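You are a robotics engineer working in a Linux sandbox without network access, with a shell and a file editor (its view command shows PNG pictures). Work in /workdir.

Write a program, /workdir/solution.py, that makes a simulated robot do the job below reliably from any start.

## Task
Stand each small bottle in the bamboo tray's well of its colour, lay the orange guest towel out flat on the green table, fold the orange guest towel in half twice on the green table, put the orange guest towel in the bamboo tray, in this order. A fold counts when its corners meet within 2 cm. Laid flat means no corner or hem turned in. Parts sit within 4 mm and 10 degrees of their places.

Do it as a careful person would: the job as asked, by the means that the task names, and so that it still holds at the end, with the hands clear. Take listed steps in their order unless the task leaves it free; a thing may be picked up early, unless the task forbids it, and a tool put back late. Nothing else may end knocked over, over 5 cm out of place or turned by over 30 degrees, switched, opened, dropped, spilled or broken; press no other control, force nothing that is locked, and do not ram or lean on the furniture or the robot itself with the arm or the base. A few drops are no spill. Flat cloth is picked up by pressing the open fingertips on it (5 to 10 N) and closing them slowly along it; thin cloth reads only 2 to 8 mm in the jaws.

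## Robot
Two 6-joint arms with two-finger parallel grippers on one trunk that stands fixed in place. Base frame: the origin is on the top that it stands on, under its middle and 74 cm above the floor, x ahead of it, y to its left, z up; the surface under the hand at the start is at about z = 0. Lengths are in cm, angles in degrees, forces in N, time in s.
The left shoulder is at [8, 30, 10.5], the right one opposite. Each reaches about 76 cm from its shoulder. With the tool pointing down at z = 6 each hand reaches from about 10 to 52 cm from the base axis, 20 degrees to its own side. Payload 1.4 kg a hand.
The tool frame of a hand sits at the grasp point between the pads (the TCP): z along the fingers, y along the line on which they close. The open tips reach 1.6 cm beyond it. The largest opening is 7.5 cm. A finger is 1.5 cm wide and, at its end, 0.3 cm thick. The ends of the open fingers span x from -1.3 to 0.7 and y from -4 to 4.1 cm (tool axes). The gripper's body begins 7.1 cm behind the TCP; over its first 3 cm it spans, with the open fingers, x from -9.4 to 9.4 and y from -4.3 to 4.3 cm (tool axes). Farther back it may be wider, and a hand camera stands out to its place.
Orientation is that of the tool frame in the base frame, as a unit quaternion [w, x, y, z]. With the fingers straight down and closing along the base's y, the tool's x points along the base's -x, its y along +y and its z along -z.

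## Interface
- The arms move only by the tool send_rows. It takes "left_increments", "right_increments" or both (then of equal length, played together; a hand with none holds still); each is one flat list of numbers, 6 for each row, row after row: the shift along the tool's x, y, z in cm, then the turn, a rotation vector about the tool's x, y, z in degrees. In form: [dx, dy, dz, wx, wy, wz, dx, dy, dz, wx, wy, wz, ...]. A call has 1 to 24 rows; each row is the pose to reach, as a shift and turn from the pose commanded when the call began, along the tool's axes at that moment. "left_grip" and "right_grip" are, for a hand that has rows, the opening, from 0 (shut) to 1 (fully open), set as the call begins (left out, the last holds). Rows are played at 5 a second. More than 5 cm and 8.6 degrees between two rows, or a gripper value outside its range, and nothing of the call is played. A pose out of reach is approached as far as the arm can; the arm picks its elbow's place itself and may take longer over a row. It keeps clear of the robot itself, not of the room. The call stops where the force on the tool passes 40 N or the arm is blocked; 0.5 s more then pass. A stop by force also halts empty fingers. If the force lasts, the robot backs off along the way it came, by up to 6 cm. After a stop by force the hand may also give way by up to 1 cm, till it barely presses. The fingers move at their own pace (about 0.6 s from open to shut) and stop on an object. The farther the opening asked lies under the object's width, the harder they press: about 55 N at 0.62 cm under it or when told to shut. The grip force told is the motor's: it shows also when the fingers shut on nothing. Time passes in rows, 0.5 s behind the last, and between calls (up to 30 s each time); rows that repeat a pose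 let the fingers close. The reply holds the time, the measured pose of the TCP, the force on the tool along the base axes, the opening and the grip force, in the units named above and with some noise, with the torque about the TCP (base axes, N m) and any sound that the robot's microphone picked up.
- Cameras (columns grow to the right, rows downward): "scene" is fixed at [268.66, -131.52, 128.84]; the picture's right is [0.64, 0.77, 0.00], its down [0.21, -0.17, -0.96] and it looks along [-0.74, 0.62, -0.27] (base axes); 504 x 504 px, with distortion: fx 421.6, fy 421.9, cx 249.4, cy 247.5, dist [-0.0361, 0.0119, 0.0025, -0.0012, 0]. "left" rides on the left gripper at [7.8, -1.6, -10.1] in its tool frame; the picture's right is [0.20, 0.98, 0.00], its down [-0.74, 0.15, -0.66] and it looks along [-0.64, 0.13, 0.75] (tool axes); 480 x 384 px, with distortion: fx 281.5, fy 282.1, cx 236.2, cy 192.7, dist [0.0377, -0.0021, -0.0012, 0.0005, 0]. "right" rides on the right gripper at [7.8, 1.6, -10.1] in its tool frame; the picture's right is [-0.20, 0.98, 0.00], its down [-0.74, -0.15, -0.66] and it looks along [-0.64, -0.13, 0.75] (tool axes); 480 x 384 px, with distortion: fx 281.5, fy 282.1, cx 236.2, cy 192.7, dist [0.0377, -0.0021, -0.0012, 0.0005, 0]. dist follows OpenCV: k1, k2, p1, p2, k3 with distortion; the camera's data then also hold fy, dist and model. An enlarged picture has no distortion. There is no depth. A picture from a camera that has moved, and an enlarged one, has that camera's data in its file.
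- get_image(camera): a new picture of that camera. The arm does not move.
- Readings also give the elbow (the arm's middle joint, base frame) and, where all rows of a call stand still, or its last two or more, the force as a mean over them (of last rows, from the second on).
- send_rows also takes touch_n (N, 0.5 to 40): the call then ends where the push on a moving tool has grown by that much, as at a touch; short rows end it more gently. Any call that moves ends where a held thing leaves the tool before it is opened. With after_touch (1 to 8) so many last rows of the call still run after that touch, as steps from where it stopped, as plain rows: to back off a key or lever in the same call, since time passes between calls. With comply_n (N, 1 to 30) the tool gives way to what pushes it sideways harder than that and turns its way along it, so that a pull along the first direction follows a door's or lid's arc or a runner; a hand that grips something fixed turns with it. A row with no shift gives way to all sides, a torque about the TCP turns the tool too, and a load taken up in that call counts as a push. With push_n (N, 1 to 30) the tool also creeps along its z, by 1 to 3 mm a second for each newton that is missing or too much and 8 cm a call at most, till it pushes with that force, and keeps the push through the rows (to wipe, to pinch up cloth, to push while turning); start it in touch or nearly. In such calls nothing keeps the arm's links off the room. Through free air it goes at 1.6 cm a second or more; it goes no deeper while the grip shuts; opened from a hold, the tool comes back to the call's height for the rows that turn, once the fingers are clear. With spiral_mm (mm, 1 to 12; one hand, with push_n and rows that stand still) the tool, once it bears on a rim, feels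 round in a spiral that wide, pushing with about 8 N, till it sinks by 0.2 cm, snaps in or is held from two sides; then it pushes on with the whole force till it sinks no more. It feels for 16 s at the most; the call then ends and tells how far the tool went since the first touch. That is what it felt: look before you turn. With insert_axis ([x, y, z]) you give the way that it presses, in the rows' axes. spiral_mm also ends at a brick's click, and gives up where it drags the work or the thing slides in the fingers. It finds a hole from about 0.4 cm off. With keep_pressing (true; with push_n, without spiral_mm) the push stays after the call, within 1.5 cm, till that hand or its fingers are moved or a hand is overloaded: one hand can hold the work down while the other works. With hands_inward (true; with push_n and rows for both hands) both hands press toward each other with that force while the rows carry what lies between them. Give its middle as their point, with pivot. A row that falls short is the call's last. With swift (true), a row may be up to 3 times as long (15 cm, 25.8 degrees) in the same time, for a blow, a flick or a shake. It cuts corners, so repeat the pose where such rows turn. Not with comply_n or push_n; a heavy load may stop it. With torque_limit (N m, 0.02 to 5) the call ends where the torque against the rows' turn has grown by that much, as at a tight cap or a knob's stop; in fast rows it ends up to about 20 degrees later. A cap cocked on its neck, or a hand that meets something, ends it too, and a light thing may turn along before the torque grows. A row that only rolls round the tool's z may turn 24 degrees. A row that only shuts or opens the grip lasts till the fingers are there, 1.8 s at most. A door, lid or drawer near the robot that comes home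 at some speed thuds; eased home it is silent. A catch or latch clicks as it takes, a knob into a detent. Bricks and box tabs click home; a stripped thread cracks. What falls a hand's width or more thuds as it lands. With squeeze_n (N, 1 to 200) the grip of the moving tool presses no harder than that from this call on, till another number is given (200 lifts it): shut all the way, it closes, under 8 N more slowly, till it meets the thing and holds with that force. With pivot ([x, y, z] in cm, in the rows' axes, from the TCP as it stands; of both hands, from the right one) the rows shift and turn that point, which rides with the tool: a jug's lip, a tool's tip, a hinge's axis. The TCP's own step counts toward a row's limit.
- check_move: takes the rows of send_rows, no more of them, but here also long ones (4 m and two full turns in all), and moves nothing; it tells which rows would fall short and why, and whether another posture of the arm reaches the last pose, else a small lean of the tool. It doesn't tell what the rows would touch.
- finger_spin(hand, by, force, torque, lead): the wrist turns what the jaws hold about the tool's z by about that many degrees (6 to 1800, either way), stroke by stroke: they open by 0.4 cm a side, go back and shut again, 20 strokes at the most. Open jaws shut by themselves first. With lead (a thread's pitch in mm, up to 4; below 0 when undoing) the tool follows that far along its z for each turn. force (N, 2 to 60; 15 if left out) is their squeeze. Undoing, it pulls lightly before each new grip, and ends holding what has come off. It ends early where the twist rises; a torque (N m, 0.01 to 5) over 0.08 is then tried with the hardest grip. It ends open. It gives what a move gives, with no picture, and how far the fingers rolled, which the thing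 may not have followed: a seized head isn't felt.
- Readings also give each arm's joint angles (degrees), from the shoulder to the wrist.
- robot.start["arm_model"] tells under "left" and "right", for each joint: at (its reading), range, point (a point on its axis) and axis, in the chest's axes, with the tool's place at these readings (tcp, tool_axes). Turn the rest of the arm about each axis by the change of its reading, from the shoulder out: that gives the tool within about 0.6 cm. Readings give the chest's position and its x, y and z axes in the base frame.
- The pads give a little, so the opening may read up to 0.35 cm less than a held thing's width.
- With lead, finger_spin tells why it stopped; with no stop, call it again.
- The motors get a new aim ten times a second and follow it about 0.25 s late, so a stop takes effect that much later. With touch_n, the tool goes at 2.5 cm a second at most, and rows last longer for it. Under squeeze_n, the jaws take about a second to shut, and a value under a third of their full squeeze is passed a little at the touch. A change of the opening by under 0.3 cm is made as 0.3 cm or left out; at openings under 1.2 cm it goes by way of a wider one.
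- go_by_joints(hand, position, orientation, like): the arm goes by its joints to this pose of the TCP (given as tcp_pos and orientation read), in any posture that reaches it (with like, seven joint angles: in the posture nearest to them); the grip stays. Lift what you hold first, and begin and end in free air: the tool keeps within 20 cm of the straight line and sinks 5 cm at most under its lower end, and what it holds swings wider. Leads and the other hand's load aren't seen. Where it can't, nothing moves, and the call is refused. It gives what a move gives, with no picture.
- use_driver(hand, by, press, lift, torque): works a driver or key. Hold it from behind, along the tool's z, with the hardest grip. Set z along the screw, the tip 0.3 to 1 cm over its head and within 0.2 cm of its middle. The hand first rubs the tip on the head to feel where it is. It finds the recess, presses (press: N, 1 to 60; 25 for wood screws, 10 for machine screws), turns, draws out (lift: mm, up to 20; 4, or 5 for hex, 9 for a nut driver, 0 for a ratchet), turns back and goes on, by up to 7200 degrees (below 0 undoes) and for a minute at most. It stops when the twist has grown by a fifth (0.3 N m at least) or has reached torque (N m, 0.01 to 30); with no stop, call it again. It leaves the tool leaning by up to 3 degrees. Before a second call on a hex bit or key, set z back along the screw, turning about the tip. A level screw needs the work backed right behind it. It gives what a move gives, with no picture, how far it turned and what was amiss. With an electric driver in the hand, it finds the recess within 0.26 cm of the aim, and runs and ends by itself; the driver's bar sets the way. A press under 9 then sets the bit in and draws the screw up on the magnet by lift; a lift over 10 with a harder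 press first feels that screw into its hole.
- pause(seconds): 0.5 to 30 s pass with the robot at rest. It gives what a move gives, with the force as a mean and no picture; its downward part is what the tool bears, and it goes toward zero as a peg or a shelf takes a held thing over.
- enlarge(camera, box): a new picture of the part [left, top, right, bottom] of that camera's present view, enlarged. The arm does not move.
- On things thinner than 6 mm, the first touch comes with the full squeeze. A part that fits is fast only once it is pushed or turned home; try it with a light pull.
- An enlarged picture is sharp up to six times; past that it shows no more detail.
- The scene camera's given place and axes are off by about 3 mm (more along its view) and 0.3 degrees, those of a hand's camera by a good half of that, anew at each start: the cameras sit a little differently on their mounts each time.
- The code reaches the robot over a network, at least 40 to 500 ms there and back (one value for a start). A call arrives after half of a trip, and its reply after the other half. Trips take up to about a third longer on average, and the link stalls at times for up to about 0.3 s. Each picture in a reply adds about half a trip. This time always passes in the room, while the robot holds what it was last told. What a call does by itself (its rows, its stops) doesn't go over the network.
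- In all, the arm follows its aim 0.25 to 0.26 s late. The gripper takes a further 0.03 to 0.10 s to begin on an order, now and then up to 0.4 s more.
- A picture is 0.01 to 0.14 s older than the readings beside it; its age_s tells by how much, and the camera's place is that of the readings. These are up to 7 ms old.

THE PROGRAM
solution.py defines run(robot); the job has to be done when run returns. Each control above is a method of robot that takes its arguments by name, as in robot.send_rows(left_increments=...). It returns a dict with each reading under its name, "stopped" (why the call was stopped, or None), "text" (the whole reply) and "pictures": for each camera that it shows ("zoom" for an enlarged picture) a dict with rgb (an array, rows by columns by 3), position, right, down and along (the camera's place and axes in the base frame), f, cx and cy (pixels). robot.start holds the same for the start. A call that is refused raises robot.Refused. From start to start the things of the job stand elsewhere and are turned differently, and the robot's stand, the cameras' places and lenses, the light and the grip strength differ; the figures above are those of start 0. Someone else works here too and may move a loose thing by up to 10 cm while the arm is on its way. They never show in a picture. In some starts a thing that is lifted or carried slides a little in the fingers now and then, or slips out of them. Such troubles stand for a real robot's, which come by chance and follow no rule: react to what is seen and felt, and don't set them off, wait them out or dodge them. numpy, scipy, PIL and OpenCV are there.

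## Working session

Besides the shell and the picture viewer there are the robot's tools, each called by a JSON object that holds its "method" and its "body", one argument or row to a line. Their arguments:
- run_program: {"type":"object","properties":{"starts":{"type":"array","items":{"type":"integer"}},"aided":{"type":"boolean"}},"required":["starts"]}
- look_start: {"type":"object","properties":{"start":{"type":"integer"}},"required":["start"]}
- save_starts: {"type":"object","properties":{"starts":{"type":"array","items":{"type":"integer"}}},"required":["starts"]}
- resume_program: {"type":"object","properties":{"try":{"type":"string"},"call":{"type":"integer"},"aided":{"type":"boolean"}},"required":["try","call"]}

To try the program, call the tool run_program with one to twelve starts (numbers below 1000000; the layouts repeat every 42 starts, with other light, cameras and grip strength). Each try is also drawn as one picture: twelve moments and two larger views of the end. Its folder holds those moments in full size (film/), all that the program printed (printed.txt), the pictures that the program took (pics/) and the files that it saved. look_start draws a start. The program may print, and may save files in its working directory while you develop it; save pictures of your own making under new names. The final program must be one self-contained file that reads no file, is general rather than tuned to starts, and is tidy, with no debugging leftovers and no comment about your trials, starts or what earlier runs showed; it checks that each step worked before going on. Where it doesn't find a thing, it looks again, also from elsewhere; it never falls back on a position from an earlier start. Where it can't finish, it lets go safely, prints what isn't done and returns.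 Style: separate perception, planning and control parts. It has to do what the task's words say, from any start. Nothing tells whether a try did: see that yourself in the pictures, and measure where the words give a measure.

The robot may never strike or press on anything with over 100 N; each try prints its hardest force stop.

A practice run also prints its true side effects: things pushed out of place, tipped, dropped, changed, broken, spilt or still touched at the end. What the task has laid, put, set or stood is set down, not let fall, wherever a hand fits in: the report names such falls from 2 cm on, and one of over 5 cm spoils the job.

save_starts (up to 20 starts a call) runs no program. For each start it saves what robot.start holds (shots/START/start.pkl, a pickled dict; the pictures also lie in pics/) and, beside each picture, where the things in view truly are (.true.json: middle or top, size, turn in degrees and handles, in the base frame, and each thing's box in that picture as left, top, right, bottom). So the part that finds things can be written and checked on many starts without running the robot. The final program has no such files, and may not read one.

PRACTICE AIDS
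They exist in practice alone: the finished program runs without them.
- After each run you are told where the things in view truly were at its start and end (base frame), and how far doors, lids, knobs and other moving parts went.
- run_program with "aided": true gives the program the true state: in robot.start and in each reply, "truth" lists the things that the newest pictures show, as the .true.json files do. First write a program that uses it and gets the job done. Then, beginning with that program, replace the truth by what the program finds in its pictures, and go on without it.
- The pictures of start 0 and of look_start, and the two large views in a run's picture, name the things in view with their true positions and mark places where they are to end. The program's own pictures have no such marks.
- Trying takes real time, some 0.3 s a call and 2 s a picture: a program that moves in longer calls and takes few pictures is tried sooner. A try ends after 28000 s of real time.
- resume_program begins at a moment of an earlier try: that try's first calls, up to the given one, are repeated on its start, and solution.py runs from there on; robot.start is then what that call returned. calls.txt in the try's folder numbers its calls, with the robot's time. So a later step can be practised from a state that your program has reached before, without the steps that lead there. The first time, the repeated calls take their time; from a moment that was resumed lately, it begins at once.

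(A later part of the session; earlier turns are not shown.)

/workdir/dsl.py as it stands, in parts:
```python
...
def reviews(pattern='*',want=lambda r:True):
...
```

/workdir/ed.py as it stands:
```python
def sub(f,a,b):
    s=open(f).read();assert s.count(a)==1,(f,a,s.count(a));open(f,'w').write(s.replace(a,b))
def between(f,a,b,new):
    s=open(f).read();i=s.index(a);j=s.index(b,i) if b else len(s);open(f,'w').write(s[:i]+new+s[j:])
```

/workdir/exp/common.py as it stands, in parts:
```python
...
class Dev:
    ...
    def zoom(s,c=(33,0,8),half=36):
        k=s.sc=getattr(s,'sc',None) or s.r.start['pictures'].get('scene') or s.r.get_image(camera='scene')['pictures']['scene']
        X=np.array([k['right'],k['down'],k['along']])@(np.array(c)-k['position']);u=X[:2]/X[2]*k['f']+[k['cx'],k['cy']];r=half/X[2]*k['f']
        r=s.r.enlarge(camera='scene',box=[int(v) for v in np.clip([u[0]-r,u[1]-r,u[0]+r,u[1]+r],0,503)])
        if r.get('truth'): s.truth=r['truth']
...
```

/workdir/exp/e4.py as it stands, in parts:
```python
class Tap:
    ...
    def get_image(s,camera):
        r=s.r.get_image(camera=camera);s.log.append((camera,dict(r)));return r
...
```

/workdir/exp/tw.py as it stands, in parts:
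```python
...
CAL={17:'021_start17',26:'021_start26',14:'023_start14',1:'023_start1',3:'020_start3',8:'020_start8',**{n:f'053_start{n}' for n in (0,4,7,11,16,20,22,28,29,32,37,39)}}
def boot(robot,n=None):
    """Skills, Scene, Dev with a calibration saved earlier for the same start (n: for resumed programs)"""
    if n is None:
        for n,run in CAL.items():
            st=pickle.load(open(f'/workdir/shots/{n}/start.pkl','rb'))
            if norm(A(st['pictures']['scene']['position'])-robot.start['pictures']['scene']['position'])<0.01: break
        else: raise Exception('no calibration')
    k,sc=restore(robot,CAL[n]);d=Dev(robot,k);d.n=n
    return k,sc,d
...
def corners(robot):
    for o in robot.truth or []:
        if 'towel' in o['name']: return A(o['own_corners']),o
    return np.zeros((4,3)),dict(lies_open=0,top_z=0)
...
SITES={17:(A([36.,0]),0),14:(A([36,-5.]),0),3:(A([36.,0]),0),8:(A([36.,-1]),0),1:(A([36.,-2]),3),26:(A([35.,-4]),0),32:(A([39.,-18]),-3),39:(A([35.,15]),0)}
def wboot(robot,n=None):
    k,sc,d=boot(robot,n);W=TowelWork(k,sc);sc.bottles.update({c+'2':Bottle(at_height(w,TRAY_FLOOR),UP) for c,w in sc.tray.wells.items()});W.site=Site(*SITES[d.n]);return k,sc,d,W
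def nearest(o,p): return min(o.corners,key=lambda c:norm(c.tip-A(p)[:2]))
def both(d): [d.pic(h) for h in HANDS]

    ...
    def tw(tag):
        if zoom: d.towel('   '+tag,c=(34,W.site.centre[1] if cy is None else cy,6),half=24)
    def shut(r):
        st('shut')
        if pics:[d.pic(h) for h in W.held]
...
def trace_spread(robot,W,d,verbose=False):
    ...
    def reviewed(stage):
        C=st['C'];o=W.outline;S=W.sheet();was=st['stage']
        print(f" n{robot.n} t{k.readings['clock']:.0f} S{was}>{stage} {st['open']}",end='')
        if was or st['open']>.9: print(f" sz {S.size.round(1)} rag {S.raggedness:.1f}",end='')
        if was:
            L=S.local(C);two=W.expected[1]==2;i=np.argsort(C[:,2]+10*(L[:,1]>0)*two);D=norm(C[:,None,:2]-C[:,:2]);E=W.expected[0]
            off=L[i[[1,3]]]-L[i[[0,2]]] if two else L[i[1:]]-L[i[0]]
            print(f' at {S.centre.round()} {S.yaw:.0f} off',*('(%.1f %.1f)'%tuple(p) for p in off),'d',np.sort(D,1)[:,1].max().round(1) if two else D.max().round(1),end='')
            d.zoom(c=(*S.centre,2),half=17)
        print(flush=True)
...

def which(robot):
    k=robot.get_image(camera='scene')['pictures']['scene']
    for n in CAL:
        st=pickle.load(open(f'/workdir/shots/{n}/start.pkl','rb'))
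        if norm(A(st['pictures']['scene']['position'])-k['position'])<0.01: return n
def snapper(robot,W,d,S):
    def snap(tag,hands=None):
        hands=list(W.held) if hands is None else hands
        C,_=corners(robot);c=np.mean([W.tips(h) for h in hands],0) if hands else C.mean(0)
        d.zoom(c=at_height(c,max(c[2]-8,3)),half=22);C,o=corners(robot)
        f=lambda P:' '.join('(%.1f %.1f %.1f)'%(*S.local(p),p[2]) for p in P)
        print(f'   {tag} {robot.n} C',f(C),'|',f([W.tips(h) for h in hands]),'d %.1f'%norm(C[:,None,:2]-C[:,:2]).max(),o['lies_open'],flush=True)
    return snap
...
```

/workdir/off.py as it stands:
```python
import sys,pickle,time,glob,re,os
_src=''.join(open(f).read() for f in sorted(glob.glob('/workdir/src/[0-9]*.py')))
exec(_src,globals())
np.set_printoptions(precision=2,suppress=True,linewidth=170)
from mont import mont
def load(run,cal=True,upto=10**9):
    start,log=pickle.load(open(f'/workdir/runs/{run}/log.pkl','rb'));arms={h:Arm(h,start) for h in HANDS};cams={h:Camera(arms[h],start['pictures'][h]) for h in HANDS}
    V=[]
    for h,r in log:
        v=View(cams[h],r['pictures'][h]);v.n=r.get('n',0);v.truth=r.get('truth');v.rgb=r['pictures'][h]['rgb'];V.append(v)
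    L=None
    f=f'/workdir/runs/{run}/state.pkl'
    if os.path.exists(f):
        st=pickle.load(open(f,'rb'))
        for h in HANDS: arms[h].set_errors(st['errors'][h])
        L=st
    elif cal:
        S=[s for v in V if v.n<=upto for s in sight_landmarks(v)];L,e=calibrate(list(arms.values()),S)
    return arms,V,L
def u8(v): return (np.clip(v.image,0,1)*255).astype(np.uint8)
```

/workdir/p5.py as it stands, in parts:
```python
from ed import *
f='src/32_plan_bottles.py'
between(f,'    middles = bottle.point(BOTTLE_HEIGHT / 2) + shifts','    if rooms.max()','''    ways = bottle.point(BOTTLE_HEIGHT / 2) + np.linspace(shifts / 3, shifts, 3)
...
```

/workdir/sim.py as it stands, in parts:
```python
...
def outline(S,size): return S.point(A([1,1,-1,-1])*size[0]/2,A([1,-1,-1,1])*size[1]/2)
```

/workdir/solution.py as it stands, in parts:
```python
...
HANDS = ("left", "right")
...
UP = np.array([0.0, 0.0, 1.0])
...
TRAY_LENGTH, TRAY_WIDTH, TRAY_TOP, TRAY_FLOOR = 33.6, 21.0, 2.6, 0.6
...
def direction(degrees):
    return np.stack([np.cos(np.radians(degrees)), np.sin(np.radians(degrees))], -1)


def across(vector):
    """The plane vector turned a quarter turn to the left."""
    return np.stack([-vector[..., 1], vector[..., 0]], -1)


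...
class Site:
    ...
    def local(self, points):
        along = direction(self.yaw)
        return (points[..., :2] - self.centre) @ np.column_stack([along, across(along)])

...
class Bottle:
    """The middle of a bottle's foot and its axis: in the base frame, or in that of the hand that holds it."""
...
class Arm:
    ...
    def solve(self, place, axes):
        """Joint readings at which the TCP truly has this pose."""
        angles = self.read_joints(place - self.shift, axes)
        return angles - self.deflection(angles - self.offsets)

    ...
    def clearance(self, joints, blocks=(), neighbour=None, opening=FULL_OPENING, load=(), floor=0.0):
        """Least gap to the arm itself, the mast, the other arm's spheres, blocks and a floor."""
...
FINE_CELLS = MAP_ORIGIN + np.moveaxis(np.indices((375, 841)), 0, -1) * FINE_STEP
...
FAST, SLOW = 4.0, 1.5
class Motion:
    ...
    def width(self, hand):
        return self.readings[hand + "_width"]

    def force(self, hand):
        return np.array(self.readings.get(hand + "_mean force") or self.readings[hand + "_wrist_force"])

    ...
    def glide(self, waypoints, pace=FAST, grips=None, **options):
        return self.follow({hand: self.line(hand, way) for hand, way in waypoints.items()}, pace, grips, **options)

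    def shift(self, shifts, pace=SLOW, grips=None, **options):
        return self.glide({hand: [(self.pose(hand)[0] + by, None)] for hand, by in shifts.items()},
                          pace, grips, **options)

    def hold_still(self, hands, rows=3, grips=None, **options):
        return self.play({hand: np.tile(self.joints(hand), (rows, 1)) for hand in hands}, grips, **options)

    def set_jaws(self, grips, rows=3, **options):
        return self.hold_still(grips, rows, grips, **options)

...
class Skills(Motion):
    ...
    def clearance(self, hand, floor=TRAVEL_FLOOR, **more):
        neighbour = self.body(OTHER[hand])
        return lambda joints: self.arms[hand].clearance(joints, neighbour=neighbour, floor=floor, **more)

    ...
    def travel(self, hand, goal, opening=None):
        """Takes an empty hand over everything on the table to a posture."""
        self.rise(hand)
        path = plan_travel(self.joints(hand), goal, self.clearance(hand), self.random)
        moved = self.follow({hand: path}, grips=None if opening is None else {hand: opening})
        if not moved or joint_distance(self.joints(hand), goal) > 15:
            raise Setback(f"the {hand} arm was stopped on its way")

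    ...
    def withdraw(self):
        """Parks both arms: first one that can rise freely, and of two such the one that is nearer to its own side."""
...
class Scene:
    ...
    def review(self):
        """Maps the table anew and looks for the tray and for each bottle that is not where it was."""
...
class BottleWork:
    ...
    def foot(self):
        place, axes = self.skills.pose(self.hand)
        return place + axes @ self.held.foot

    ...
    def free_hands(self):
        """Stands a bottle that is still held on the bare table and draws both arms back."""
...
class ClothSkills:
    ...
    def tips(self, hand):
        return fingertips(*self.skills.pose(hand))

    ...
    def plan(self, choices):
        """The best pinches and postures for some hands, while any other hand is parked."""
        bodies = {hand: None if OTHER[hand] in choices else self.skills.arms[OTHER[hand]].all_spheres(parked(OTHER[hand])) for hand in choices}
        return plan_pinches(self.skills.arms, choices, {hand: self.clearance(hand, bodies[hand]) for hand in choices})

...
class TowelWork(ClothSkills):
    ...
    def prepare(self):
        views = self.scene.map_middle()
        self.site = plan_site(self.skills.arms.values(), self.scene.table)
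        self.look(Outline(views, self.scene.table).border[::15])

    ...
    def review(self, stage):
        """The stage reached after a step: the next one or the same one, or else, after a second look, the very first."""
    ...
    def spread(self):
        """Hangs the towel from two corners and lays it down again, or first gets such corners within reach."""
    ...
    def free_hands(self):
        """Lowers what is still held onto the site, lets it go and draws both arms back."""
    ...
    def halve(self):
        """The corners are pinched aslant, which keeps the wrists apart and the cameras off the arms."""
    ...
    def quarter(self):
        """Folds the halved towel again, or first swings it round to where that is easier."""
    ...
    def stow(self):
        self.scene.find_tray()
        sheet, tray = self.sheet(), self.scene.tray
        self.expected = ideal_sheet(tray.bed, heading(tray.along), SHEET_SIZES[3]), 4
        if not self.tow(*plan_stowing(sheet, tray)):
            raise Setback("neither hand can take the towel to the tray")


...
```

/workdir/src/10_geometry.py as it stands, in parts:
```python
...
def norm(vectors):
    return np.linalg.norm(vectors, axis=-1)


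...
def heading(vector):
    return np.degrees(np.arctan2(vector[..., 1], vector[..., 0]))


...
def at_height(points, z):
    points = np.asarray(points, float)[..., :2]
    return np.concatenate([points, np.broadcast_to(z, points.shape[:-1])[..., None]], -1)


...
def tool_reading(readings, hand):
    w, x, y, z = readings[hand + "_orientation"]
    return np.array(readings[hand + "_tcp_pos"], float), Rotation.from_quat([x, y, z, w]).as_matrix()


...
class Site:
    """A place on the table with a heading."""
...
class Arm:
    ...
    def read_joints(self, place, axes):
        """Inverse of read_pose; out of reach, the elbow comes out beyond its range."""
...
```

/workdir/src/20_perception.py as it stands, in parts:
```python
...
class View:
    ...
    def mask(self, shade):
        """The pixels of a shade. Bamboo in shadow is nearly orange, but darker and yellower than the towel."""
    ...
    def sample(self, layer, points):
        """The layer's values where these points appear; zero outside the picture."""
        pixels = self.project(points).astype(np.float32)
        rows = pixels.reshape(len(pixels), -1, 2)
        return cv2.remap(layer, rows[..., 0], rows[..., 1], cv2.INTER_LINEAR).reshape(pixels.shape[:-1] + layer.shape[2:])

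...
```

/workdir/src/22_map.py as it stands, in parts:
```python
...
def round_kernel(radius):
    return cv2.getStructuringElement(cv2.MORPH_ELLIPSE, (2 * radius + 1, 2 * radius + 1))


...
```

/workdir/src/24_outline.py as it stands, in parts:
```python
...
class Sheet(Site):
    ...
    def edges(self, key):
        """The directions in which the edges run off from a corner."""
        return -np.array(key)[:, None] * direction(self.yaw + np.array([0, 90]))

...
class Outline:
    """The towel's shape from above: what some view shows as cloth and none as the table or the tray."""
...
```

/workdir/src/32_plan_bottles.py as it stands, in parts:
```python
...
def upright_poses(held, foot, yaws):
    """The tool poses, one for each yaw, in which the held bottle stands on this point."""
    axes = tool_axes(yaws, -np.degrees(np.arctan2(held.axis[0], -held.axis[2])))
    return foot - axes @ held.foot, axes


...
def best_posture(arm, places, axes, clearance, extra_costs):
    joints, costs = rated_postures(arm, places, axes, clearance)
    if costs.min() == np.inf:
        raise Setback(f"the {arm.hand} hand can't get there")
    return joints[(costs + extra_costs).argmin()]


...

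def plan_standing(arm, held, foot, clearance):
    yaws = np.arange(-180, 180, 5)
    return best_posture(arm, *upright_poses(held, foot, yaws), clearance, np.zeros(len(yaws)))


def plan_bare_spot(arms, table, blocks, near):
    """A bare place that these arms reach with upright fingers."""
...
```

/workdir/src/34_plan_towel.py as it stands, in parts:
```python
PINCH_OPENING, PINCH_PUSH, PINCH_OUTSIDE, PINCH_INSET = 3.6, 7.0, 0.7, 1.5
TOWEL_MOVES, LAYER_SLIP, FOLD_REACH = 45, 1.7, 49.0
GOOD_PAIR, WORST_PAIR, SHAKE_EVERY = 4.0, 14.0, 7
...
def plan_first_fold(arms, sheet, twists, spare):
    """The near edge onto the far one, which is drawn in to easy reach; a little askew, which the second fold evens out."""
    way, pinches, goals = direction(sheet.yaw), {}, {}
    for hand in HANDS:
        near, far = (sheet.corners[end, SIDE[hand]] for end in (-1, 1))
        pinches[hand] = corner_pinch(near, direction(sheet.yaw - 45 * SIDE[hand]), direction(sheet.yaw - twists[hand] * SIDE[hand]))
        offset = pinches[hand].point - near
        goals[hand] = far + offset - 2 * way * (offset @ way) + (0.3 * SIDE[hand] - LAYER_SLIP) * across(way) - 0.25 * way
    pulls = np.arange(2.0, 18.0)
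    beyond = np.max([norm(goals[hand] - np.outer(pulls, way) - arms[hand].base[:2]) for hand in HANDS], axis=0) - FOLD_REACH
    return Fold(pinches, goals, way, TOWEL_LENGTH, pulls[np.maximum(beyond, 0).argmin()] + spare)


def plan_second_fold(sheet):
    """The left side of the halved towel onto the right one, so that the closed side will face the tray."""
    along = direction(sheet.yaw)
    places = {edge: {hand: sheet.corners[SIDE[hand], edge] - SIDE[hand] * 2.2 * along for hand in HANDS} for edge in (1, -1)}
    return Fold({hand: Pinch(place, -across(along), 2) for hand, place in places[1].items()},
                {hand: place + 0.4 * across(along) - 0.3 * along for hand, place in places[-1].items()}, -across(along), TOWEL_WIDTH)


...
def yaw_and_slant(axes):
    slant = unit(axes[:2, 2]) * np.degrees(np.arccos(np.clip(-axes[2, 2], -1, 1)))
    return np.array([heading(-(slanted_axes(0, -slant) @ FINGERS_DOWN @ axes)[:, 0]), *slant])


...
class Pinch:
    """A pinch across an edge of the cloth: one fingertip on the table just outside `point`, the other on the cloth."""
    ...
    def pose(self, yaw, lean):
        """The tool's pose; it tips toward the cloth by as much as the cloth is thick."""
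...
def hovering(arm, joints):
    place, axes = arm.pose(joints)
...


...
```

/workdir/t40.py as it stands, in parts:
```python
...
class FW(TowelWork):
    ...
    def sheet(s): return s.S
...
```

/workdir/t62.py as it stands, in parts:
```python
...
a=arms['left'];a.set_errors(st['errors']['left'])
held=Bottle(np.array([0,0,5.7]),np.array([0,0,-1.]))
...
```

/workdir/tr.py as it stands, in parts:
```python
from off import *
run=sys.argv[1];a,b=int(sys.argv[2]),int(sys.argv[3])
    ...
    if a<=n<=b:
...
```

```bash
cd /workdir; export OMP_NUM_THREADS=1; cat > t67.py <<'E'
from dsl import *
def top_edge(o,S,plot=None):
    tip,(back,inward)=S.corners[1,-1],S.edges((1,-1))
    depths,runs,slopes=np.arange(-1.0,6.0,0.1),np.arange(2.0,11.0,0.25),np.arange(-0.2,0.11,0.02)
    points=tip+runs[:,None]*back+(depths[:,None,None]+slopes[:,None,None,None]*runs[:,None])*inward
    points=at_height(points,S.floor+2.3);total=count=0
    for v in o.views:
        cloth=cv2.erode(v.mask('towel'),round_kernel(1));light=np.log(v.image.mean(axis=2)+.03)
        f=lambda layer,by:v.sample(layer,points+at_height(by*inward,0))
        ok=(f(cloth,.25)*f(cloth,-.25))>.9
        total=total+(np.clip(f(light,.25)-f(light,-.25),-.25,.25)*ok).sum(-1);count=count+ok.sum(-1)
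    score=(total/np.maximum(count,15)).max(0)
    return depths,score
ims=[]
for r in reviews(sys.argv[1],lambda r:(r['was'],r['now']) in((2,3),(3,4))):
    o=Outline(r['V'],r['table'],4);S=o.sheet(25 if r['now']==3 else heading(r['tray'].along));S.floor=.6*(r['now']==4)
    d,s=top_edge(o,S);C=r['C'];L=(C[:,:2]-S.corners[1,-1])@S.edges((1,-1)).T;i=np.argsort(C[:,2])
    pk=[(round(float(d[j]),1),round(float(s[j]),2)) for j in range(1,len(d)-1) if s[j]>=s[max(j-4,0):j+5].max() and s[j]>.015]
    print(r['run'],r['now'],'true',L[i,1].round(1),pk)
E
python3 t67.py '05*'
```

```text
053_start0 3 true [1.5 0.3 0.1 1.9] [(0.1, 0.19), (2.1, 0.22)]
053_start0 4 true [1.8 0.7 0.5 2. ] [(2.3, 0.19)]
053_start22 3 true [3.5 0.  2.3 1. ] [(1.3, 0.23), (3.4, 0.06)]
053_start22 4 true [3.3 0.8 2.5 1.7] [(1.9, 0.1)]
053_start28 3 true [2.2 1.  0.4 2.7] [(2.7, 0.14)]
053_start28 4 true [2.2 1.2 0.7 2.7] [(3.0, 0.1)]
053_start4 3 true [ 1.4 -0.  -0.2  1.7] [(1.9, 0.24)]
053_start4 4 true [ 1.3  0.2 -0.1  1.7] [(-0.2, 0.03), (1.7, 0.22)]
053_start7 3 true [1.9 0.8 0.1 1.7] [(2.4, 0.21)]
054_start47 3 true [1.9 0.1 0.1 2. ] [(-0.0, 0.15), (2.4, 0.24)]
054_start47 4 true [2.4 1.1 1.1 2.9] [(2.9, 0.24)]
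054_start48 3 true [2.2 0.9 0.4 2.8] [(2.5, 0.25), (5.7, 0.02)]
054_start48 4 true [1.9 1.  0.5 3.6] [(0.2, 0.03), (1.3, 0.02), (3.2, 0.24)]
054_start51 3 true [2.8 1.3 0.3 1.4] [(1.0, 0.2)]
054_start51 4 true [2.3 1.3 0.5 2.6] [(2.4, 0.14), (3.5, 0.06)]
054_start52 3 true [3.4 2.  0.2 2. ] [(2.3, 0.14)]
054_start52 4 true [3.  2.1 0.7 2.5] [(2.6, 0.12), (4.4, 0.03)]
054_start54 3 true [ 1.1  0.2 -0.3  2.7] [(-0.2, 0.25), (-0.1, 0.25), (2.6, 0.25)]
054_start54 4 true [0.9 0.4 1.2 3.7] [(0.7, 0.22), (3.7, 0.25), (3.8, 0.25)]
054_start55 3 true [ 1.8  0.7 -0.1  2.8] [(0.8, 0.02), (2.7, 0.25)]
054_start55 4 true [1.7 1.2 0.7 4. ] [(1.8, 0.04), (3.9, 0.25)]
054_start57 3 true [1.4 0.  1.7 0.4] [(0.4, 0.05), (2.1, 0.23)]
054_start57 4 true [1.4 0.3 0.5 2.1] [(-0.2, 0.21), (0.7, 0.21), (2.1, 0.19)]
054_start60 3 true [2.8 2.  0.5 2.3] [(-0.0, 0.02), (2.6, 0.24)]
054_start60 4 true [2.5 2.  0.8 2.6] [(2.7, 0.22)]
054_start61 3 true [ 1.6  0.1 -0.2  1.9] [(-0.2, 0.05), (0.3, 0.04), (2.4, 0.16)]
054_start61 4 true [2.  0.6 0.4 2.3] [(2.5, 0.14)]
054_start63 3 true [1.9 0.5 0.5 2.6] [(2.6, 0.21)]
054_start63 4 true [2.  0.7 0.7 2.7] [(2.5, 0.16)]
054_start70 3 true [2.4 1.1 0.7 2.8] [(3.0, 0.25)]
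054_start70 4 true [2.8 1.6 1.3 2.9] [(2.7, 0.21), (5.0, 0.03)]
054_start74 3 true [-0.2  2.2  2.9  3. ] [(3.0, 0.25)]
```

```bash
cd /workdir; export OMP_NUM_THREADS=1; sed -n '/bottles done/,/S0>1/p' runs/054_start70/printed.txt | cut -c1-200;  sed -n '/bottles done/,/S0>1/p' runs/054_start48/printed.txt | cut -c1-200; sed -n '/bottles done/,/S0>1/p' runs/054_start74/printed.txt | cut -c1-200; for r in 70 48 74; do python3 - $r <<'E'
import pickle,sys,subprocess
r=sys.argv[1];tr=pickle.load(open(f'runs/054_start{r}/trace.pkl','rb'))
for n,name,k,x in tr:
    if k.get('push_n')==7 and max(len(k.get(h+'_increments',[])) for h in('left','right'))>6*12:
        print(subprocess.run(f'python3 tr.py 054_start{r} {n-1} {n+2}',shell=True,capture_output=True,text=True).stdout)
E
done | cut -c1-170
```

```text
bottles done 505 930.6
site [32.5 -2. ] 0
  c2+1 c3+1 w 0.24 0.45 span 31.7 n608 t1102 S0>0 0.82
  SHAKE  c1+5 w 0.0 Trying again: the pinch did not take the towel.
 n630 t1139 S0>0 0.82
w 0.0 Trying again: the pinch did not take the towel.
 n655 t1182 S0>0 0.81
  SHAKE  c2+4 w 0.0 Trying again: the pinch did not take the towel.
 n677 t1224 S0>0 0.83
w 0.59  DRAW True n707 t1280 S0>0 0.55
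  c2+1 c1+1 w 0.26 0.26 span 25.0 n755 t1365 S0>1 1.0 sz [43.6 27.8] rag 0.5
bottles done 283 572.2
site [34.5  0. ] 0
  c2+1 c0+6 w 0.17 0.25 span 31.7 n387 t752 S0>0 0.4
  c3+7 c1+6 w 0.0 0.42 Trying again: the pinch did not take the towel.
 n414 t807 S0>0 0.41
  SHAKE  c3+3 w 0.0 STOPPED 421 stopped in row 4 (right hand): the held thing left the tool; the commanded pose is now the
Trying again: the pinch did not take the towel.
 n436 t848 S0>0 0.41
  SHAKE  c3+3 w 0.0 STOPPED 443 stopped in row 4 (right hand): the held thing left the tool; the commanded pose is now the
Trying again: the pinch did not take the towel.
 n467 t902 S0>0 0.41
  SHAKE  c1+3 w 0.34  n492 t956 S0>0 0.36
  c2+9 c3+1 w 0.56 0.28 span 31.4 n541 t1056 S0>0 0.52
  c3+2 c0+1 w 0.25 0.25 span 25.4 n581 t1138 S0>1 1.0 sz [43.5 27.7] rag 0.4
bottles done 335 774.9
site [ 37.5 -18.5] 12
  c2+4 c3+1 w 0.27 0.42 span 31.5 n434 t1001 S0>0 0.83
  c1+1 c2+6 w 0.23 0.46 span 17.4 n483 t1109 S0>0 0.58
  c0+0 c3+4 w 0.0 0.34 Trying again: the pinch did not take the towel.
 n508 t1166 S0>0 0.58
  c1+1 c2+6 w 0.11 0.36 Trying again: the pinch did not take the towel.
 n539 t1230 S0>0 0.59
  c1+1 c2+5 w 0.25 0.38 span 16.7 n593 t1336 S0>0 0.55
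  SHAKE  c2+4 w 0.36  n627 t1404 S0>0 0.31
  SHAKE  c1+5 w 0.61  n655 t1473 S0>0 0.36
  c2+6 c3+2 w 0.44 0.42 span 31.6 n713 t1598 S0>0 0.55
  c0+1 c3+2 w 0.23 0.38 span 24.6 n756 t1694 S0>1 1.0 sz [43.8 27.2] rag 1.1
612 r rows 3 p [ 48.41 -12.79   5.83] q [23 50 47 77  7 28] F [-3.  -1.8 -0.5] w 3.58  
613 r rows 16 p [ 48.61 -12.6    1.63] q [23 50 56 68  7 28] F [1.8 0.6 1.7] w 3.56 {'push_n': 7.0, 'insert_axis': [0.07, -0.06, 1.0]} 
614 r rows 4 p [ 48.74 -12.66   1.58] q [23 50 56 67  6 28] F [0.8 0.3 6.2] w 0.0 {'grip': 0.0} 
615 r rows 4 p [ 48.82 -12.65   3.77] q [23 50 51 72  6 28] F [-3.2 -0.4 -0.5] w 0.0  

634 l rows 3 p [39.39 -1.53  5.59] q [-48  49  50  77   0 -45] F [ 1.6 -0.7  1. ] w 3.6  
635 l rows 16 p [39.29 -1.65  1.84] q [-48  49  59  68   0 -45] F [ 1.4 -1.8  2.8] w 3.6 {'push_n': 7.0, 'insert_axis': [-0.0, -0.06, 1.0]} 
636 l rows 4 p [39.11 -1.46  1.77] q [-48  49  59  69   0 -45] F [ 0.5 -1.6  6.4] w 0.0 {'grip': 0.0} 
637 l rows 4 p [39.42 -1.72  3.98] q [-48  49  54  73   0 -45] F [-2.4  1.6 -0.2] w 0.0  

659 l rows 3 p [48.04  6.31  5.56] q [-28  50  48  70  -7  -5] F [ 5.9 -2.5  0.5] w 3.6  
660 l rows 16 p [48.04  6.14  1.84] q [-28  49  58  60  -7  -5] F [ 2.4 -1.   2.7] w 3.6 {'push_n': 7.0, 'insert_axis': [0.21, 0.06, 0.98]} 
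661 l rows 4 p [48.19  6.23  1.79] q [-28  49  58  60  -6  -5] F [ 1.6 -0.1  5.3] w 0.0 {'grip': 0.0} 
662 l rows 4 p [48.15  6.2   3.84] q [-28  49  53  65  -6  -5] F [-3.1  0.9 -0.4] w 0.0  

681 l rows 3 p [39.65 -1.53  5.48] q [-47  50  49  78   0 -45] F [ 1.6 -2.3  0.4] w 3.6  
682 l rows 16 p [39.58 -1.64  1.89] q [-48  50  57  69   0 -45] F [ 2.2 -2.3  3.2] w 3.59 {'push_n': 7.0, 'insert_axis': [-0.0, -0.06, 1.0]} 
683 l rows 4 p [39.37 -1.5   1.88] q [-48  50  58  70   0 -44] F [ 0.6 -2.   6.7] w 0.59 {'grip': 0.0} 
684 l rows 4 p [39.65 -1.73  4.13] q [-48  50  52  74   0 -44] F [-2.4  2.  -0.4] w 0.58  

418 r rows 3 p [19.62  6.06  5.71] q [72 36 73 69 -2 11] F [-0.3 -4.  -1.4] w 3.61  
419 r rows 16 p [19.64  6.07  2.58] q [73 37 78 63 -3 10] F [-0.2  0.7  3.5] w 3.58 {'push_n': 7.0, 'insert_axis': [-0.0, 0.06, 1.0]} 
420 r rows 4 p [19.86  5.91  2.59] q [73 37 78 63 -3 11] F [-0.3 -0.9  6.9] w 0.0 {'grip': 0.0} 
421 r rows 4 p [19.81  6.09  4.46] q [73 36 74 66 -3 11] F [-0.1  1.2 -0.5] w 0.0  and): the held thing left the tool; the comma

440 r rows 3 p [19.4   6.11  5.58] q [72 36 72 69 -2  6] F [1.1 0.9 1.4] w 3.61  
441 r rows 16 p [19.42  6.11  2.57] q [72 38 77 63 -2  6] F [-0.1  0.5  3.4] w 3.61 {'push_n': 7.0, 'insert_axis': [-0.0, 0.06, 1.0]} 
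442 r rows 4 p [19.7   5.91  2.58] q [72 37 77 63 -3  6] F [0.4 1.2 8. ] w 0.0 {'grip': 0.0} 
443 r rows 4 p [19.74  6.09  4.72] q [72 36 73 67 -3  6] F [ 0.7  2.3 -0.6] w 0.0  and): the held thing left the tool; the comma

471 r rows 3 p [46.15 -5.31  5.57] q [32 51 45 74  6 19] F [-5.2 -2.6 -0.7] w 3.61  
472 r rows 16 p [46.16 -5.23  2.05] q [32 51 54 65  6 19] F [2.3 1.3 2.7] w 3.58 {'push_n': 7.0, 'insert_axis': [0.14, -0.06, 0.99]} 
473 r rows 4 p [46.3  -5.29  1.96] q [32 51 54 65  6 19] F [1.1 0.2 6.8] w 0.34 {'grip': 0.0} 
474 r rows 4 p [46.31 -5.22  4.04] q [32 51 48 70  6 19] F [ 3.3  2.3 -0.2] w 0.34  

597 r rows 3 p [ 26.34 -27.42   5.44] q [ -1  -9 129  55   1 -35] F [-1.6  0.3  0.1] w 3.59  
598 r rows 16 p [ 26.48 -27.38   3.58] q [ -1  -7 132  50   1 -35] F [0.2 0.2 3.2] w 3.59 {'push_n': 7.0, 'insert_axis': [-0.0, -0.06, 1.0]} 
599 r rows 4 p [ 26.45 -27.26   3.59] q [ -1  -7 132  50   1 -35] F [ 0.3 -0.4  5.2] w 0.36 {'grip': 0.0} 
600 r rows 4 p [ 26.53 -27.24   5.86] q [ -1  -9 128  56   1 -35] F [-0.3 -0.6 -0.6] w 0.36  

631 r rows 3 p [ 21.6  -24.81   5.68] q [ 41 -22 139  60  -8  49] F [ 0.6 -1.1  1.8] w 3.59  
632 r rows 16 p [ 21.62 -24.96   4.18] q [ 41 -21 142  56  -8  48] F [-0.8  0.2  4.4] w 3.59 {'push_n': 7.0, 'insert_axis': [-0.07, 0.06, 1.0]} 
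633 r rows 4 p [ 21.83 -24.92   4.18] q [ 41 -21 142  55  -8  49] F [-0.7  1.1  5.8] w 0.61 {'grip': 0.0} 
634 r rows 4 p [ 21.89 -24.76   6.46] q [ 41 -22 137  61  -8  49] F [-0.3 -2.6 -1.6] w 0.57  
```

```bash
cd /workdir; export OMP_NUM_THREADS=1; cat exp/e20.py; python3 - <<'E'
import pickle,glob,re,numpy as np
K={}
for run in ['021_start17','021_start26','023_start14','023_start1','020_start3','020_start8']+[r[5:] for r in sorted(glob.glob('runs/05[34]_start*'))]:
    st,log=pickle.load(open(f'runs/{run}/log.pkl','rb'));n=int(run.split('start')[1])
    if 'scene' in st['pictures']: K[n]=(run,np.array(st['pictures']['scene']['position']))
pickle.dump(K,open('cals.pkl','wb'));print(sorted(K))
E
python3 - <<'E'
from ed import *
between('exp/tw.py',"CAL={17","    k,sc=restore","""CALS=pickle.load(open('/workdir/cals.pkl','rb'));CAL={n:v[0] for n,v in CALS.items()}
def boot(robot,n=None):
    \"\"\"Skills, Scene, Dev with a calibration saved earlier for the same start\"\"\"
    if n is None: n=which(robot)
""")
between('exp/tw.py',"def which(robot):","def snapper","""def which(robot):
    k=robot.start.get('pictures',{}).get('scene') or robot.get_image(camera='scene')['pictures']['scene']
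    return min(CALS,key=lambda n:norm(CALS[n][1]-k['position']))
""")
sub('exp/tw.py',"W.site=Site(*SITES[d.n])","W.site=Site(*SITES.get(d.n,SITES[17]))")
E
sed -n 1,12p exp/tw.py; cat ed.py
```

```text
TOWEL_MOVES=9
@guarded
def run(robot):
    k,sc,d,W=wboot(robot);trace_spread(robot,W,d)
    W.run();print('DONE')
[0, 1, 3, 4, 7, 8, 11, 14, 16, 17, 20, 22, 26, 28, 29, 32, 37, 39, 47, 48, 51, 52, 54, 55, 57, 60, 61, 63, 70, 74]

import glob
A=np.array
CALS=pickle.load(open('/workdir/cals.pkl','rb'));CAL={n:v[0] for n,v in CALS.items()}
def boot(robot,n=None):
    """Skills, Scene, Dev with a calibration saved earlier for the same start"""
    if n is None: n=which(robot)
    k,sc=restore(robot,CAL[n]);d=Dev(robot,k);d.n=n
    return k,sc,d
def over(k,h,c,dist=(38,55),spread=(22,15)):
    T=at_height(A(c)[:2]+np.mgrid[-1:2,-1:2].reshape(2,-1).T*spread,0)
    J,shown,f=k.viewpoints(h,T,dist,55)
def sub(f,a,b):
    s=open(f).read();assert s.count(a)==1,(f,a,s.count(a));open(f,'w').write(s.replace(a,b))
def between(f,a,b,new):
    s=open(f).read();i=s.index(a);j=s.index(b,i) if b else len(s);open(f,'w').write(s[:i]+new+s[j:])
```

```bash
cd /workdir; export OMP_NUM_THREADS=1; cat >> t66.py <<'E'
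            looks=[n_ for n_ in T if shut[0]<n_<rel[0]]
            if looks:
                Q=at(looks[0])[ids];t=[t for t in calls if t[0]<looks[0]][-1];print('      look TR0',f(P0[1])[:2],'TR',f(Q[1])[:2],'TL',f(Q[2]),'BL',f(Q[3]),'tip',tip(t,'left'),'ys',yaw_and_slant(arms['left'].pose(arms['left'].read_joints(*tool_reading(rel[3],'left')))[1])-[yaw,0,0])
E
python3 - <<'E'
s=open('/workdir/t66.py').read();s=s.replace("        prev=n\n","");s+="        prev=n\n";open('/workdir/t66.py','w').write(s)
E
python3 t66.py runs/054_start* | grep -v "pre TL" | cut -c1-170
```

```text
      rel [-2.9  1.3  2.7] [-19.8   3.0   2.7] F [ 3.0 -1.5  2.7] BR [-0.1 -0.3  0.3] TR [-0.6 -2.1] TL [-0.2 -2.1] BL [-1.0 -0.1] flaps [ 3.4  1.5]
      look TR0 [-0.5 -1.9] TR [-0.6 -1.4] TL [-0.5  6.7  9.9] BL [-0.5  6.7  8.9] tip [-2.7  6.6  8.4] ys [ -7.0  -1.3 -17.9]
      rel [-2.5  0.9  3.0] [-19.4   2.8   2.7] F [-4.1  1.6 -0.8] BR [ 0.1 -0.7  0.3] TR [-0.0 -2.0] TL [ 0.2 -2.6] BL [ 0.1 -0.1] flaps [ 3.5  1.0]
      look TR0 [-0.2 -1.4] TR [-0.4 -1.1] TL [ 0.2  7.0  9.8] BL [ 0.0  6.7  8.1] tip [-2.5  6.4  8.4] ys [ -9.4  -0.7 -17.8]
      rel [-2.9  1.5  2.7] [-19.4   3.2   2.6] F [-6.2  3.0 -0.7] BR [ 0.3 -0.3  0.3] TR [-0.5 -1.7] TL [-0.2 -2.7] BL [-0.5 -1.6] flaps [ 4.2  3.1]
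      look TR0 [-0.7 -1.4] TR [-0.8 -0.9] TL [ 0.1  7.0  9.9] BL [-1.1  7.1  8.1] tip [-2.8  7.0  8.4] ys [ -5.4   1.9 -23.1]
      rel [-2.8  1.4  2.8] [-19.7   2.8   2.8] F [-4.6  3.5 -0.4] BR [ 0.7  0.8  0.3] TR [-0.4 -0.5] TL [-1.0 -2.2] BL [ 0.4 -0.5] flaps [ 3.6  1.9]
      look TR0 [-1.0 -1.3] TR [-0.7 -1.0] TL [-1.6  7.6  9.7] BL [-1.9  8.1 10.2] tip [-2.8  7.1  8.4] ys [ -7.2   7.6 -27.3]
      rel [-3.0  1.6  2.8] [-19.6   2.6   2.7] F [-1.2  0.6  0.5] BR [-0.2 -1.1  0.3] TR [-0.7 -1.9] TL [-0.6 -2.4] BL [ 0.4  0.4] flaps [ 4.0  1.1]
      look TR0 [-0.8 -1.4] TR [-0.5 -0.9] TL [-0.4  7.1  9.7] BL [-0.5  6.9  7.9] tip [-2.9  7.1  8.4] ys [ -5.1  -5.8 -13.9]
      rel [-2.7  1.8  2.8] [-19.7   2.6   2.7] F [-0.5 -0.3  1.6] BR [ 0.2 -0.5  0.3] TR [ 0.1 -1.7] TL [ 0.2 -2.4] BL [-0.0  0.4] flaps [ 4.2  1.3]
      look TR0 [-0.2 -1.4] TR [-0.2 -0.9] TL [-0.0  7.4  9.9] BL [-0.3  7.0  8.3] tip [-2.6  7.1  8.6] ys [ -6.1   8.7 -25.5]
      rel [-2.9  1.5  2.8] [-19.1   3.3   2.8] F [-0.2 -1.7  1.2] BR [ 0.2  0.1  0.3] TR [-0.2 -1.2] TL [-0.8 -0.8] BL [ 0.4  0.5] flaps [ 2.3  1.0]
      look TR0 [-0.5 -1.3] TR [-0.3 -1.0] TL [-0.3  7.4  8.4] BL [-0.7  7.8  8.7] tip [-2.6  7.5  8.3] ys [ -7.7  -0.7 -21.4]
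      rel [-2.9  1.9  2.8] [-19.3   3.0   2.7] F [-3.4  2.6 -1.4] BR [ 0.2  0.6  0.3] TR [-0.4 -0.1] TL [-0.9 -1.7] BL [ 0.2  0.1] flaps [ 3.6  1.8]
      look TR0 [-0.6 -0.7] TR [-0.6 -0.4] TL [-1.1  8.2  9.7] BL [-0.4  8.5 10.0] tip [-2.8  7.7  8.3] ys [ -4.9  -0.1 -22.7]
      rel [-2.8  1.5  2.9] [-19.2   3.1   2.6] F [-2.2 -0.4  0.7] BR [ 0.4 -0.6  0.3] TR [-0.5 -2.0] TL [ 0.1 -2.4] BL [ 0.7 -0.3] flaps [ 3.9  1.8]
      look TR0 [-0.9 -1.5] TR [-0.7 -1.1] TL [ 0.1  7.7  9.8] BL [-0.0  7.7  9.3] tip [-2.8  7.7  8.4] ys [ -9.2   2.4 -22.5]
      rel [-2.9  1.2  2.8] [-19.3   3.1   2.8] F [ 5.1 -4.0  0.4] BR [-0.1 -0.9  0.3] TR [-0.6 -2.3] TL [ 0.2 -2.4] BL [ 0.9 -0.3] flaps [ 3.6  1.5]
      look TR0 [-0.5 -1.5] TR [-0.8 -1.2] TL [ 0.1  6.9  9.5] BL [-0.0  6.9  8.9] tip [-2.7  6.7  8.4] ys [-10.4   1.9 -22.7]
      rel [-3.2  1.3  2.6] [-19.8   4.2   2.7] F [ 1.2 -1.9  1.5] BR [-0.1 -0.8  0.3] TR [-0.9 -2.0] TL [-1.1 -2.5] BL [-0.5 -0.4] flaps [ 3.7  1.7]
      look TR0 [-0.8 -1.2] TR [-0.8 -1.1] TL [-0.5  7.0  9.3] BL [-1.3  7.4  9.5] tip [-2.7  7.0  8.4] ys [-193.1    2.0  -16.7]
      rel [-3.1  2.6  2.9] [-20.0   3.9   2.5] F [-5.5  6.9 -0.3] BR [ 0.7  0.1  0.4] TR [-0.1  0.8] TL [-1.8 -2.1] BL [-0.1  0.9] flaps [ 4.7  1.6]
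      look TR0 [-0.8  0.2] TR [-0.7  1.2] TL [-1.7  9.6  9.9] BL [-0.3  9.0  8.3] tip [-2.7  8.4  8.4] ys [ -2.7  23.4 -43.4]
```

```bash
cd /workdir; export OMP_NUM_THREADS=1; python3 - <<'E'
from ed import *
sub('src/32_plan_bottles.py','''def plan_standing(arm, held, foot, clearance):
    yaws = np.arange(-180, 180, 5)
    return best_posture(arm, *upright_poses(held, foot, yaws), clearance, np.zeros(len(yaws)))
''','''def plan_standing(arm, held, foot, clearance):
    """The posture that stands a held bottle on a point, with room to sink into a well there."""
    places, axes = upright_poses(held, foot, np.arange(-180, 180, 5))
    sunk = arm.solve(places - max(foot[2] - TRAY_FLOOR, 0) * UP, axes)
    return best_posture(arm, places, axes, clearance, 60 * np.maximum(1.0 - clearance(sunk), 0))
''')
sub('src/34_plan_towel.py',"45, 1.7, 49.0","45, 1.2, 49.0")
sub('src/34_plan_towel.py'," * across(way) - 0.25 * way"," * across(way)")
sub('src/34_plan_towel.py',"place + 0.4 * across(along) - 0.3 * along","place + 1.0 * across(along) - 0.2 * along")
sub('exp/tw.py',"W.site=Site(*SITES.get(d.n,SITES[17]))","sc.bottles.update({o['name']:Bottle(at_height(o['centre'],.4),UP) for o in d.truth or [] if 'bottle' in o['name']});W.site=Site(*SITES.get(d.n,SITES[17]))")
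E
cat >> t62.py <<'E'
cl=lambda q:a.clearance(q,others,opening=3.6,floor=-.8)
print(plan_standing(a,held,st['wells']['pink'],cl))
E
python3 t62.py | tail -1
cat > exp/e27.py <<'E'
def ident(C):
    o=np.argsort(C[:,0]);near,far=o[:2],o[2:];near=near[np.argsort(C[near,1])];far=far[np.argsort(C[far,1])];return [far[0],near[0],near[1],far[1]]
def state(robot,W,d,tag,S):
    d.zoom(c=(*S.centre,2),half=17);C,t=corners(robot);P=C[W.ids];L=S.local(P)-S.local(P[0]);f=lambda p:'(%.1f %.1f)'%tuple(p)
    if abs(L[3,1])>10: print(f'  {tag} n{robot.n} R',f(L[1]),'L',f(L[2]-L[3]),'z',*P[:,2],flush=True)
    else: print(f'  {tag} n{robot.n} BR',f(S.local(P[0])),'TR',f(L[1]),'TL',f(L[2]),'BL',f(L[3]),'z',*P[:,2],'top',t['top_z'],'d %.1f'%norm(L[:,None]-L).max(),flush=True)
def press(W,spot,floor,opening,push):
    k=W.skills;P=[(Pinch(spot[:2]-1.1*u,u,floor=floor),0) for u in direction(np.arange(0,180,30))]
    grips=min((W.plan({h:P}) for h in HANDS),key=lambda p:p[1])[0];(h,(pinch,q)),=grips.items();p,R=k.arms[h].pose(q)
    k.travel(h,hovering(k.arms[h],q),opening);k.glide({h:[(p+4*UP,R),(p+1.6*UP,R)]},2.0);k.glide({h:[(p+1*UP,R)]},SLOW)
    o=dict(push_n=push,insert_axis=(-UP@R).tolist())
    k.hold_still([h],12,**o);return h,o
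def stroke(W,spot,floor,pull,push):
    k=W.skills;h,o=press(W,spot,floor,0,push);a=W.tips(h);F=k.force(h)
    if norm(pull)>0: k.shift({h:at_height(pull,0)},0.3,**o)
    print('   stroke',h[0],push,'z %.1f'%a[2],'F',F.round(0),k.force(h).round(0),'moved',(W.tips(h)-a).round(1),end='')
    k.shift({h:2.5*UP});k.withdraw()
def try_top(W,spot,opening,steps):
    k=W.skills;h,o=press(W,spot,1.2,opening,7);z=W.tips(h)[2]
    for w in np.linspace(opening,0,steps+1)[1:]: k.set_jaws({h:w},2 if w else 4,**(o if steps>1 else {}))
    k.shift({h:2.5*UP});print(f' top {opening}/{steps} z{z:.1f} w{k.width(h)}',end='');k.shift({h:-1.5*UP});k.set_jaws({h:opening});k.shift({h:3*UP});k.withdraw()
@guarded
def run(robot):
    k,sc,d,W=wboot(robot);trace_spread(robot,W,d);v=[47,48,51,52,54,55,57,60,61,63,70,74].index(d.n);push=(2,4,7)[v%3]
    W.prepare();stage=0;tested=False
    for i in range(7):
        try: W.spread()
        except Setback as e: print('SB',e,end='');W.free_hands()
        stage=W.review(0)
        if stage: break
        if not tested and W.outline.area>800:
            tested=True;o=W.outline;cells=FINE_CELLS[::10,::10];cells=cells[(o.outside(cells)<-5)&(cells[...,0]<46)&(cells[...,0]>22)]
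            for j,(op,n) in enumerate([(3.6,1),(3.6,4),(5.5,1),(5.5,4)]):
                if len(cells): try_top(W,cells[k.random.integers(len(cells))],op,n)
            print();stage=W.review(0)
    else: return
    W.ids=ident(corners(robot)[0]);W.halve();W.review(1);S=W.sheet();state(robot,W,d,'half',S)
    stroke(W,S.corners[1,1]-1.2*direction(S.yaw)-2.2*across(direction(S.yaw)),1.4,np.zeros(2),4);state(robot,W,d,'pat',S);W.review(2)
    def shut():
        S=W.sheet();two=len(W.held)==2
        def tell(tag):
            d.zoom(c=W.tips('left'),half=9);P=corners(robot)[0][W.ids];t=W.tips('left');f=lambda p:'(%.1f %.1f)'%(S.local(p)[1]-y0,p[2]);print('  ',tag,f(t),'T',f(P[2]),'B',f(P[3]),end='')
        y0=S.local(W.tips('left'))[1]
        if two: tell('')
        for hand,pinch in W.held.items():
            openings=np.linspace(pinch.opening,0.5*pinch.layers,4)
            for before,after in zip(openings,openings[1:]) if pinch.layers>1 else ():
                k.shift({hand:at_height(pinch.inward*(before-after)/2*(0.01 if two and v>=9 else 1),0)},grips={hand:after if after>openings[-1] else 0})
                if two and hand=='left': tell('|')
        k.set_jaws(dict.fromkeys(W.held,0),4);print(' w',*(k.width(h) for h in W.held))
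    keep=W.shut;W.shut=shut;lg=W.let_go
    def let_go(away):
        if len(W.held)==2: both(d);state(robot,W,d,'down',W.expected[0])
        lg(away)
    W.let_go=let_go
    for i in range(3):
        try: W.quarter()
        except Setback as e: print('SB',e,end='');W.free_hands()
        stage=W.review(2)
        if stage!=2: break
    W.shut=keep;W.let_go=lg
    if W.expected[1]!=4: return
    S=W.sheet();state(robot,W,d,'packet',S);back,inward=S.edges((1,-1))
    for j in range(2):
        stroke(W,S.corners[1,-1]+4*back+6*inward,2.4,-1.2*inward,push);state(robot,W,d,'',S)
    W.review(3);W.stow();W.review(3);S=W.sheet();state(robot,W,d,'tray',S);back,inward=S.edges((1,-1))
    stroke(W,S.corners[1,-1]+4*back+6*inward,3.0,-1.0*inward,push);state(robot,W,d,'',S);print('DONE')
E
./build.sh exp/common.py exp/tw.py exp/e27.py; python3 -c "import ast;ast.parse(open('solution.py').read())"
```

```text
[-22.76 -32.86 137.5   75.03   0.96 -31.06]
```

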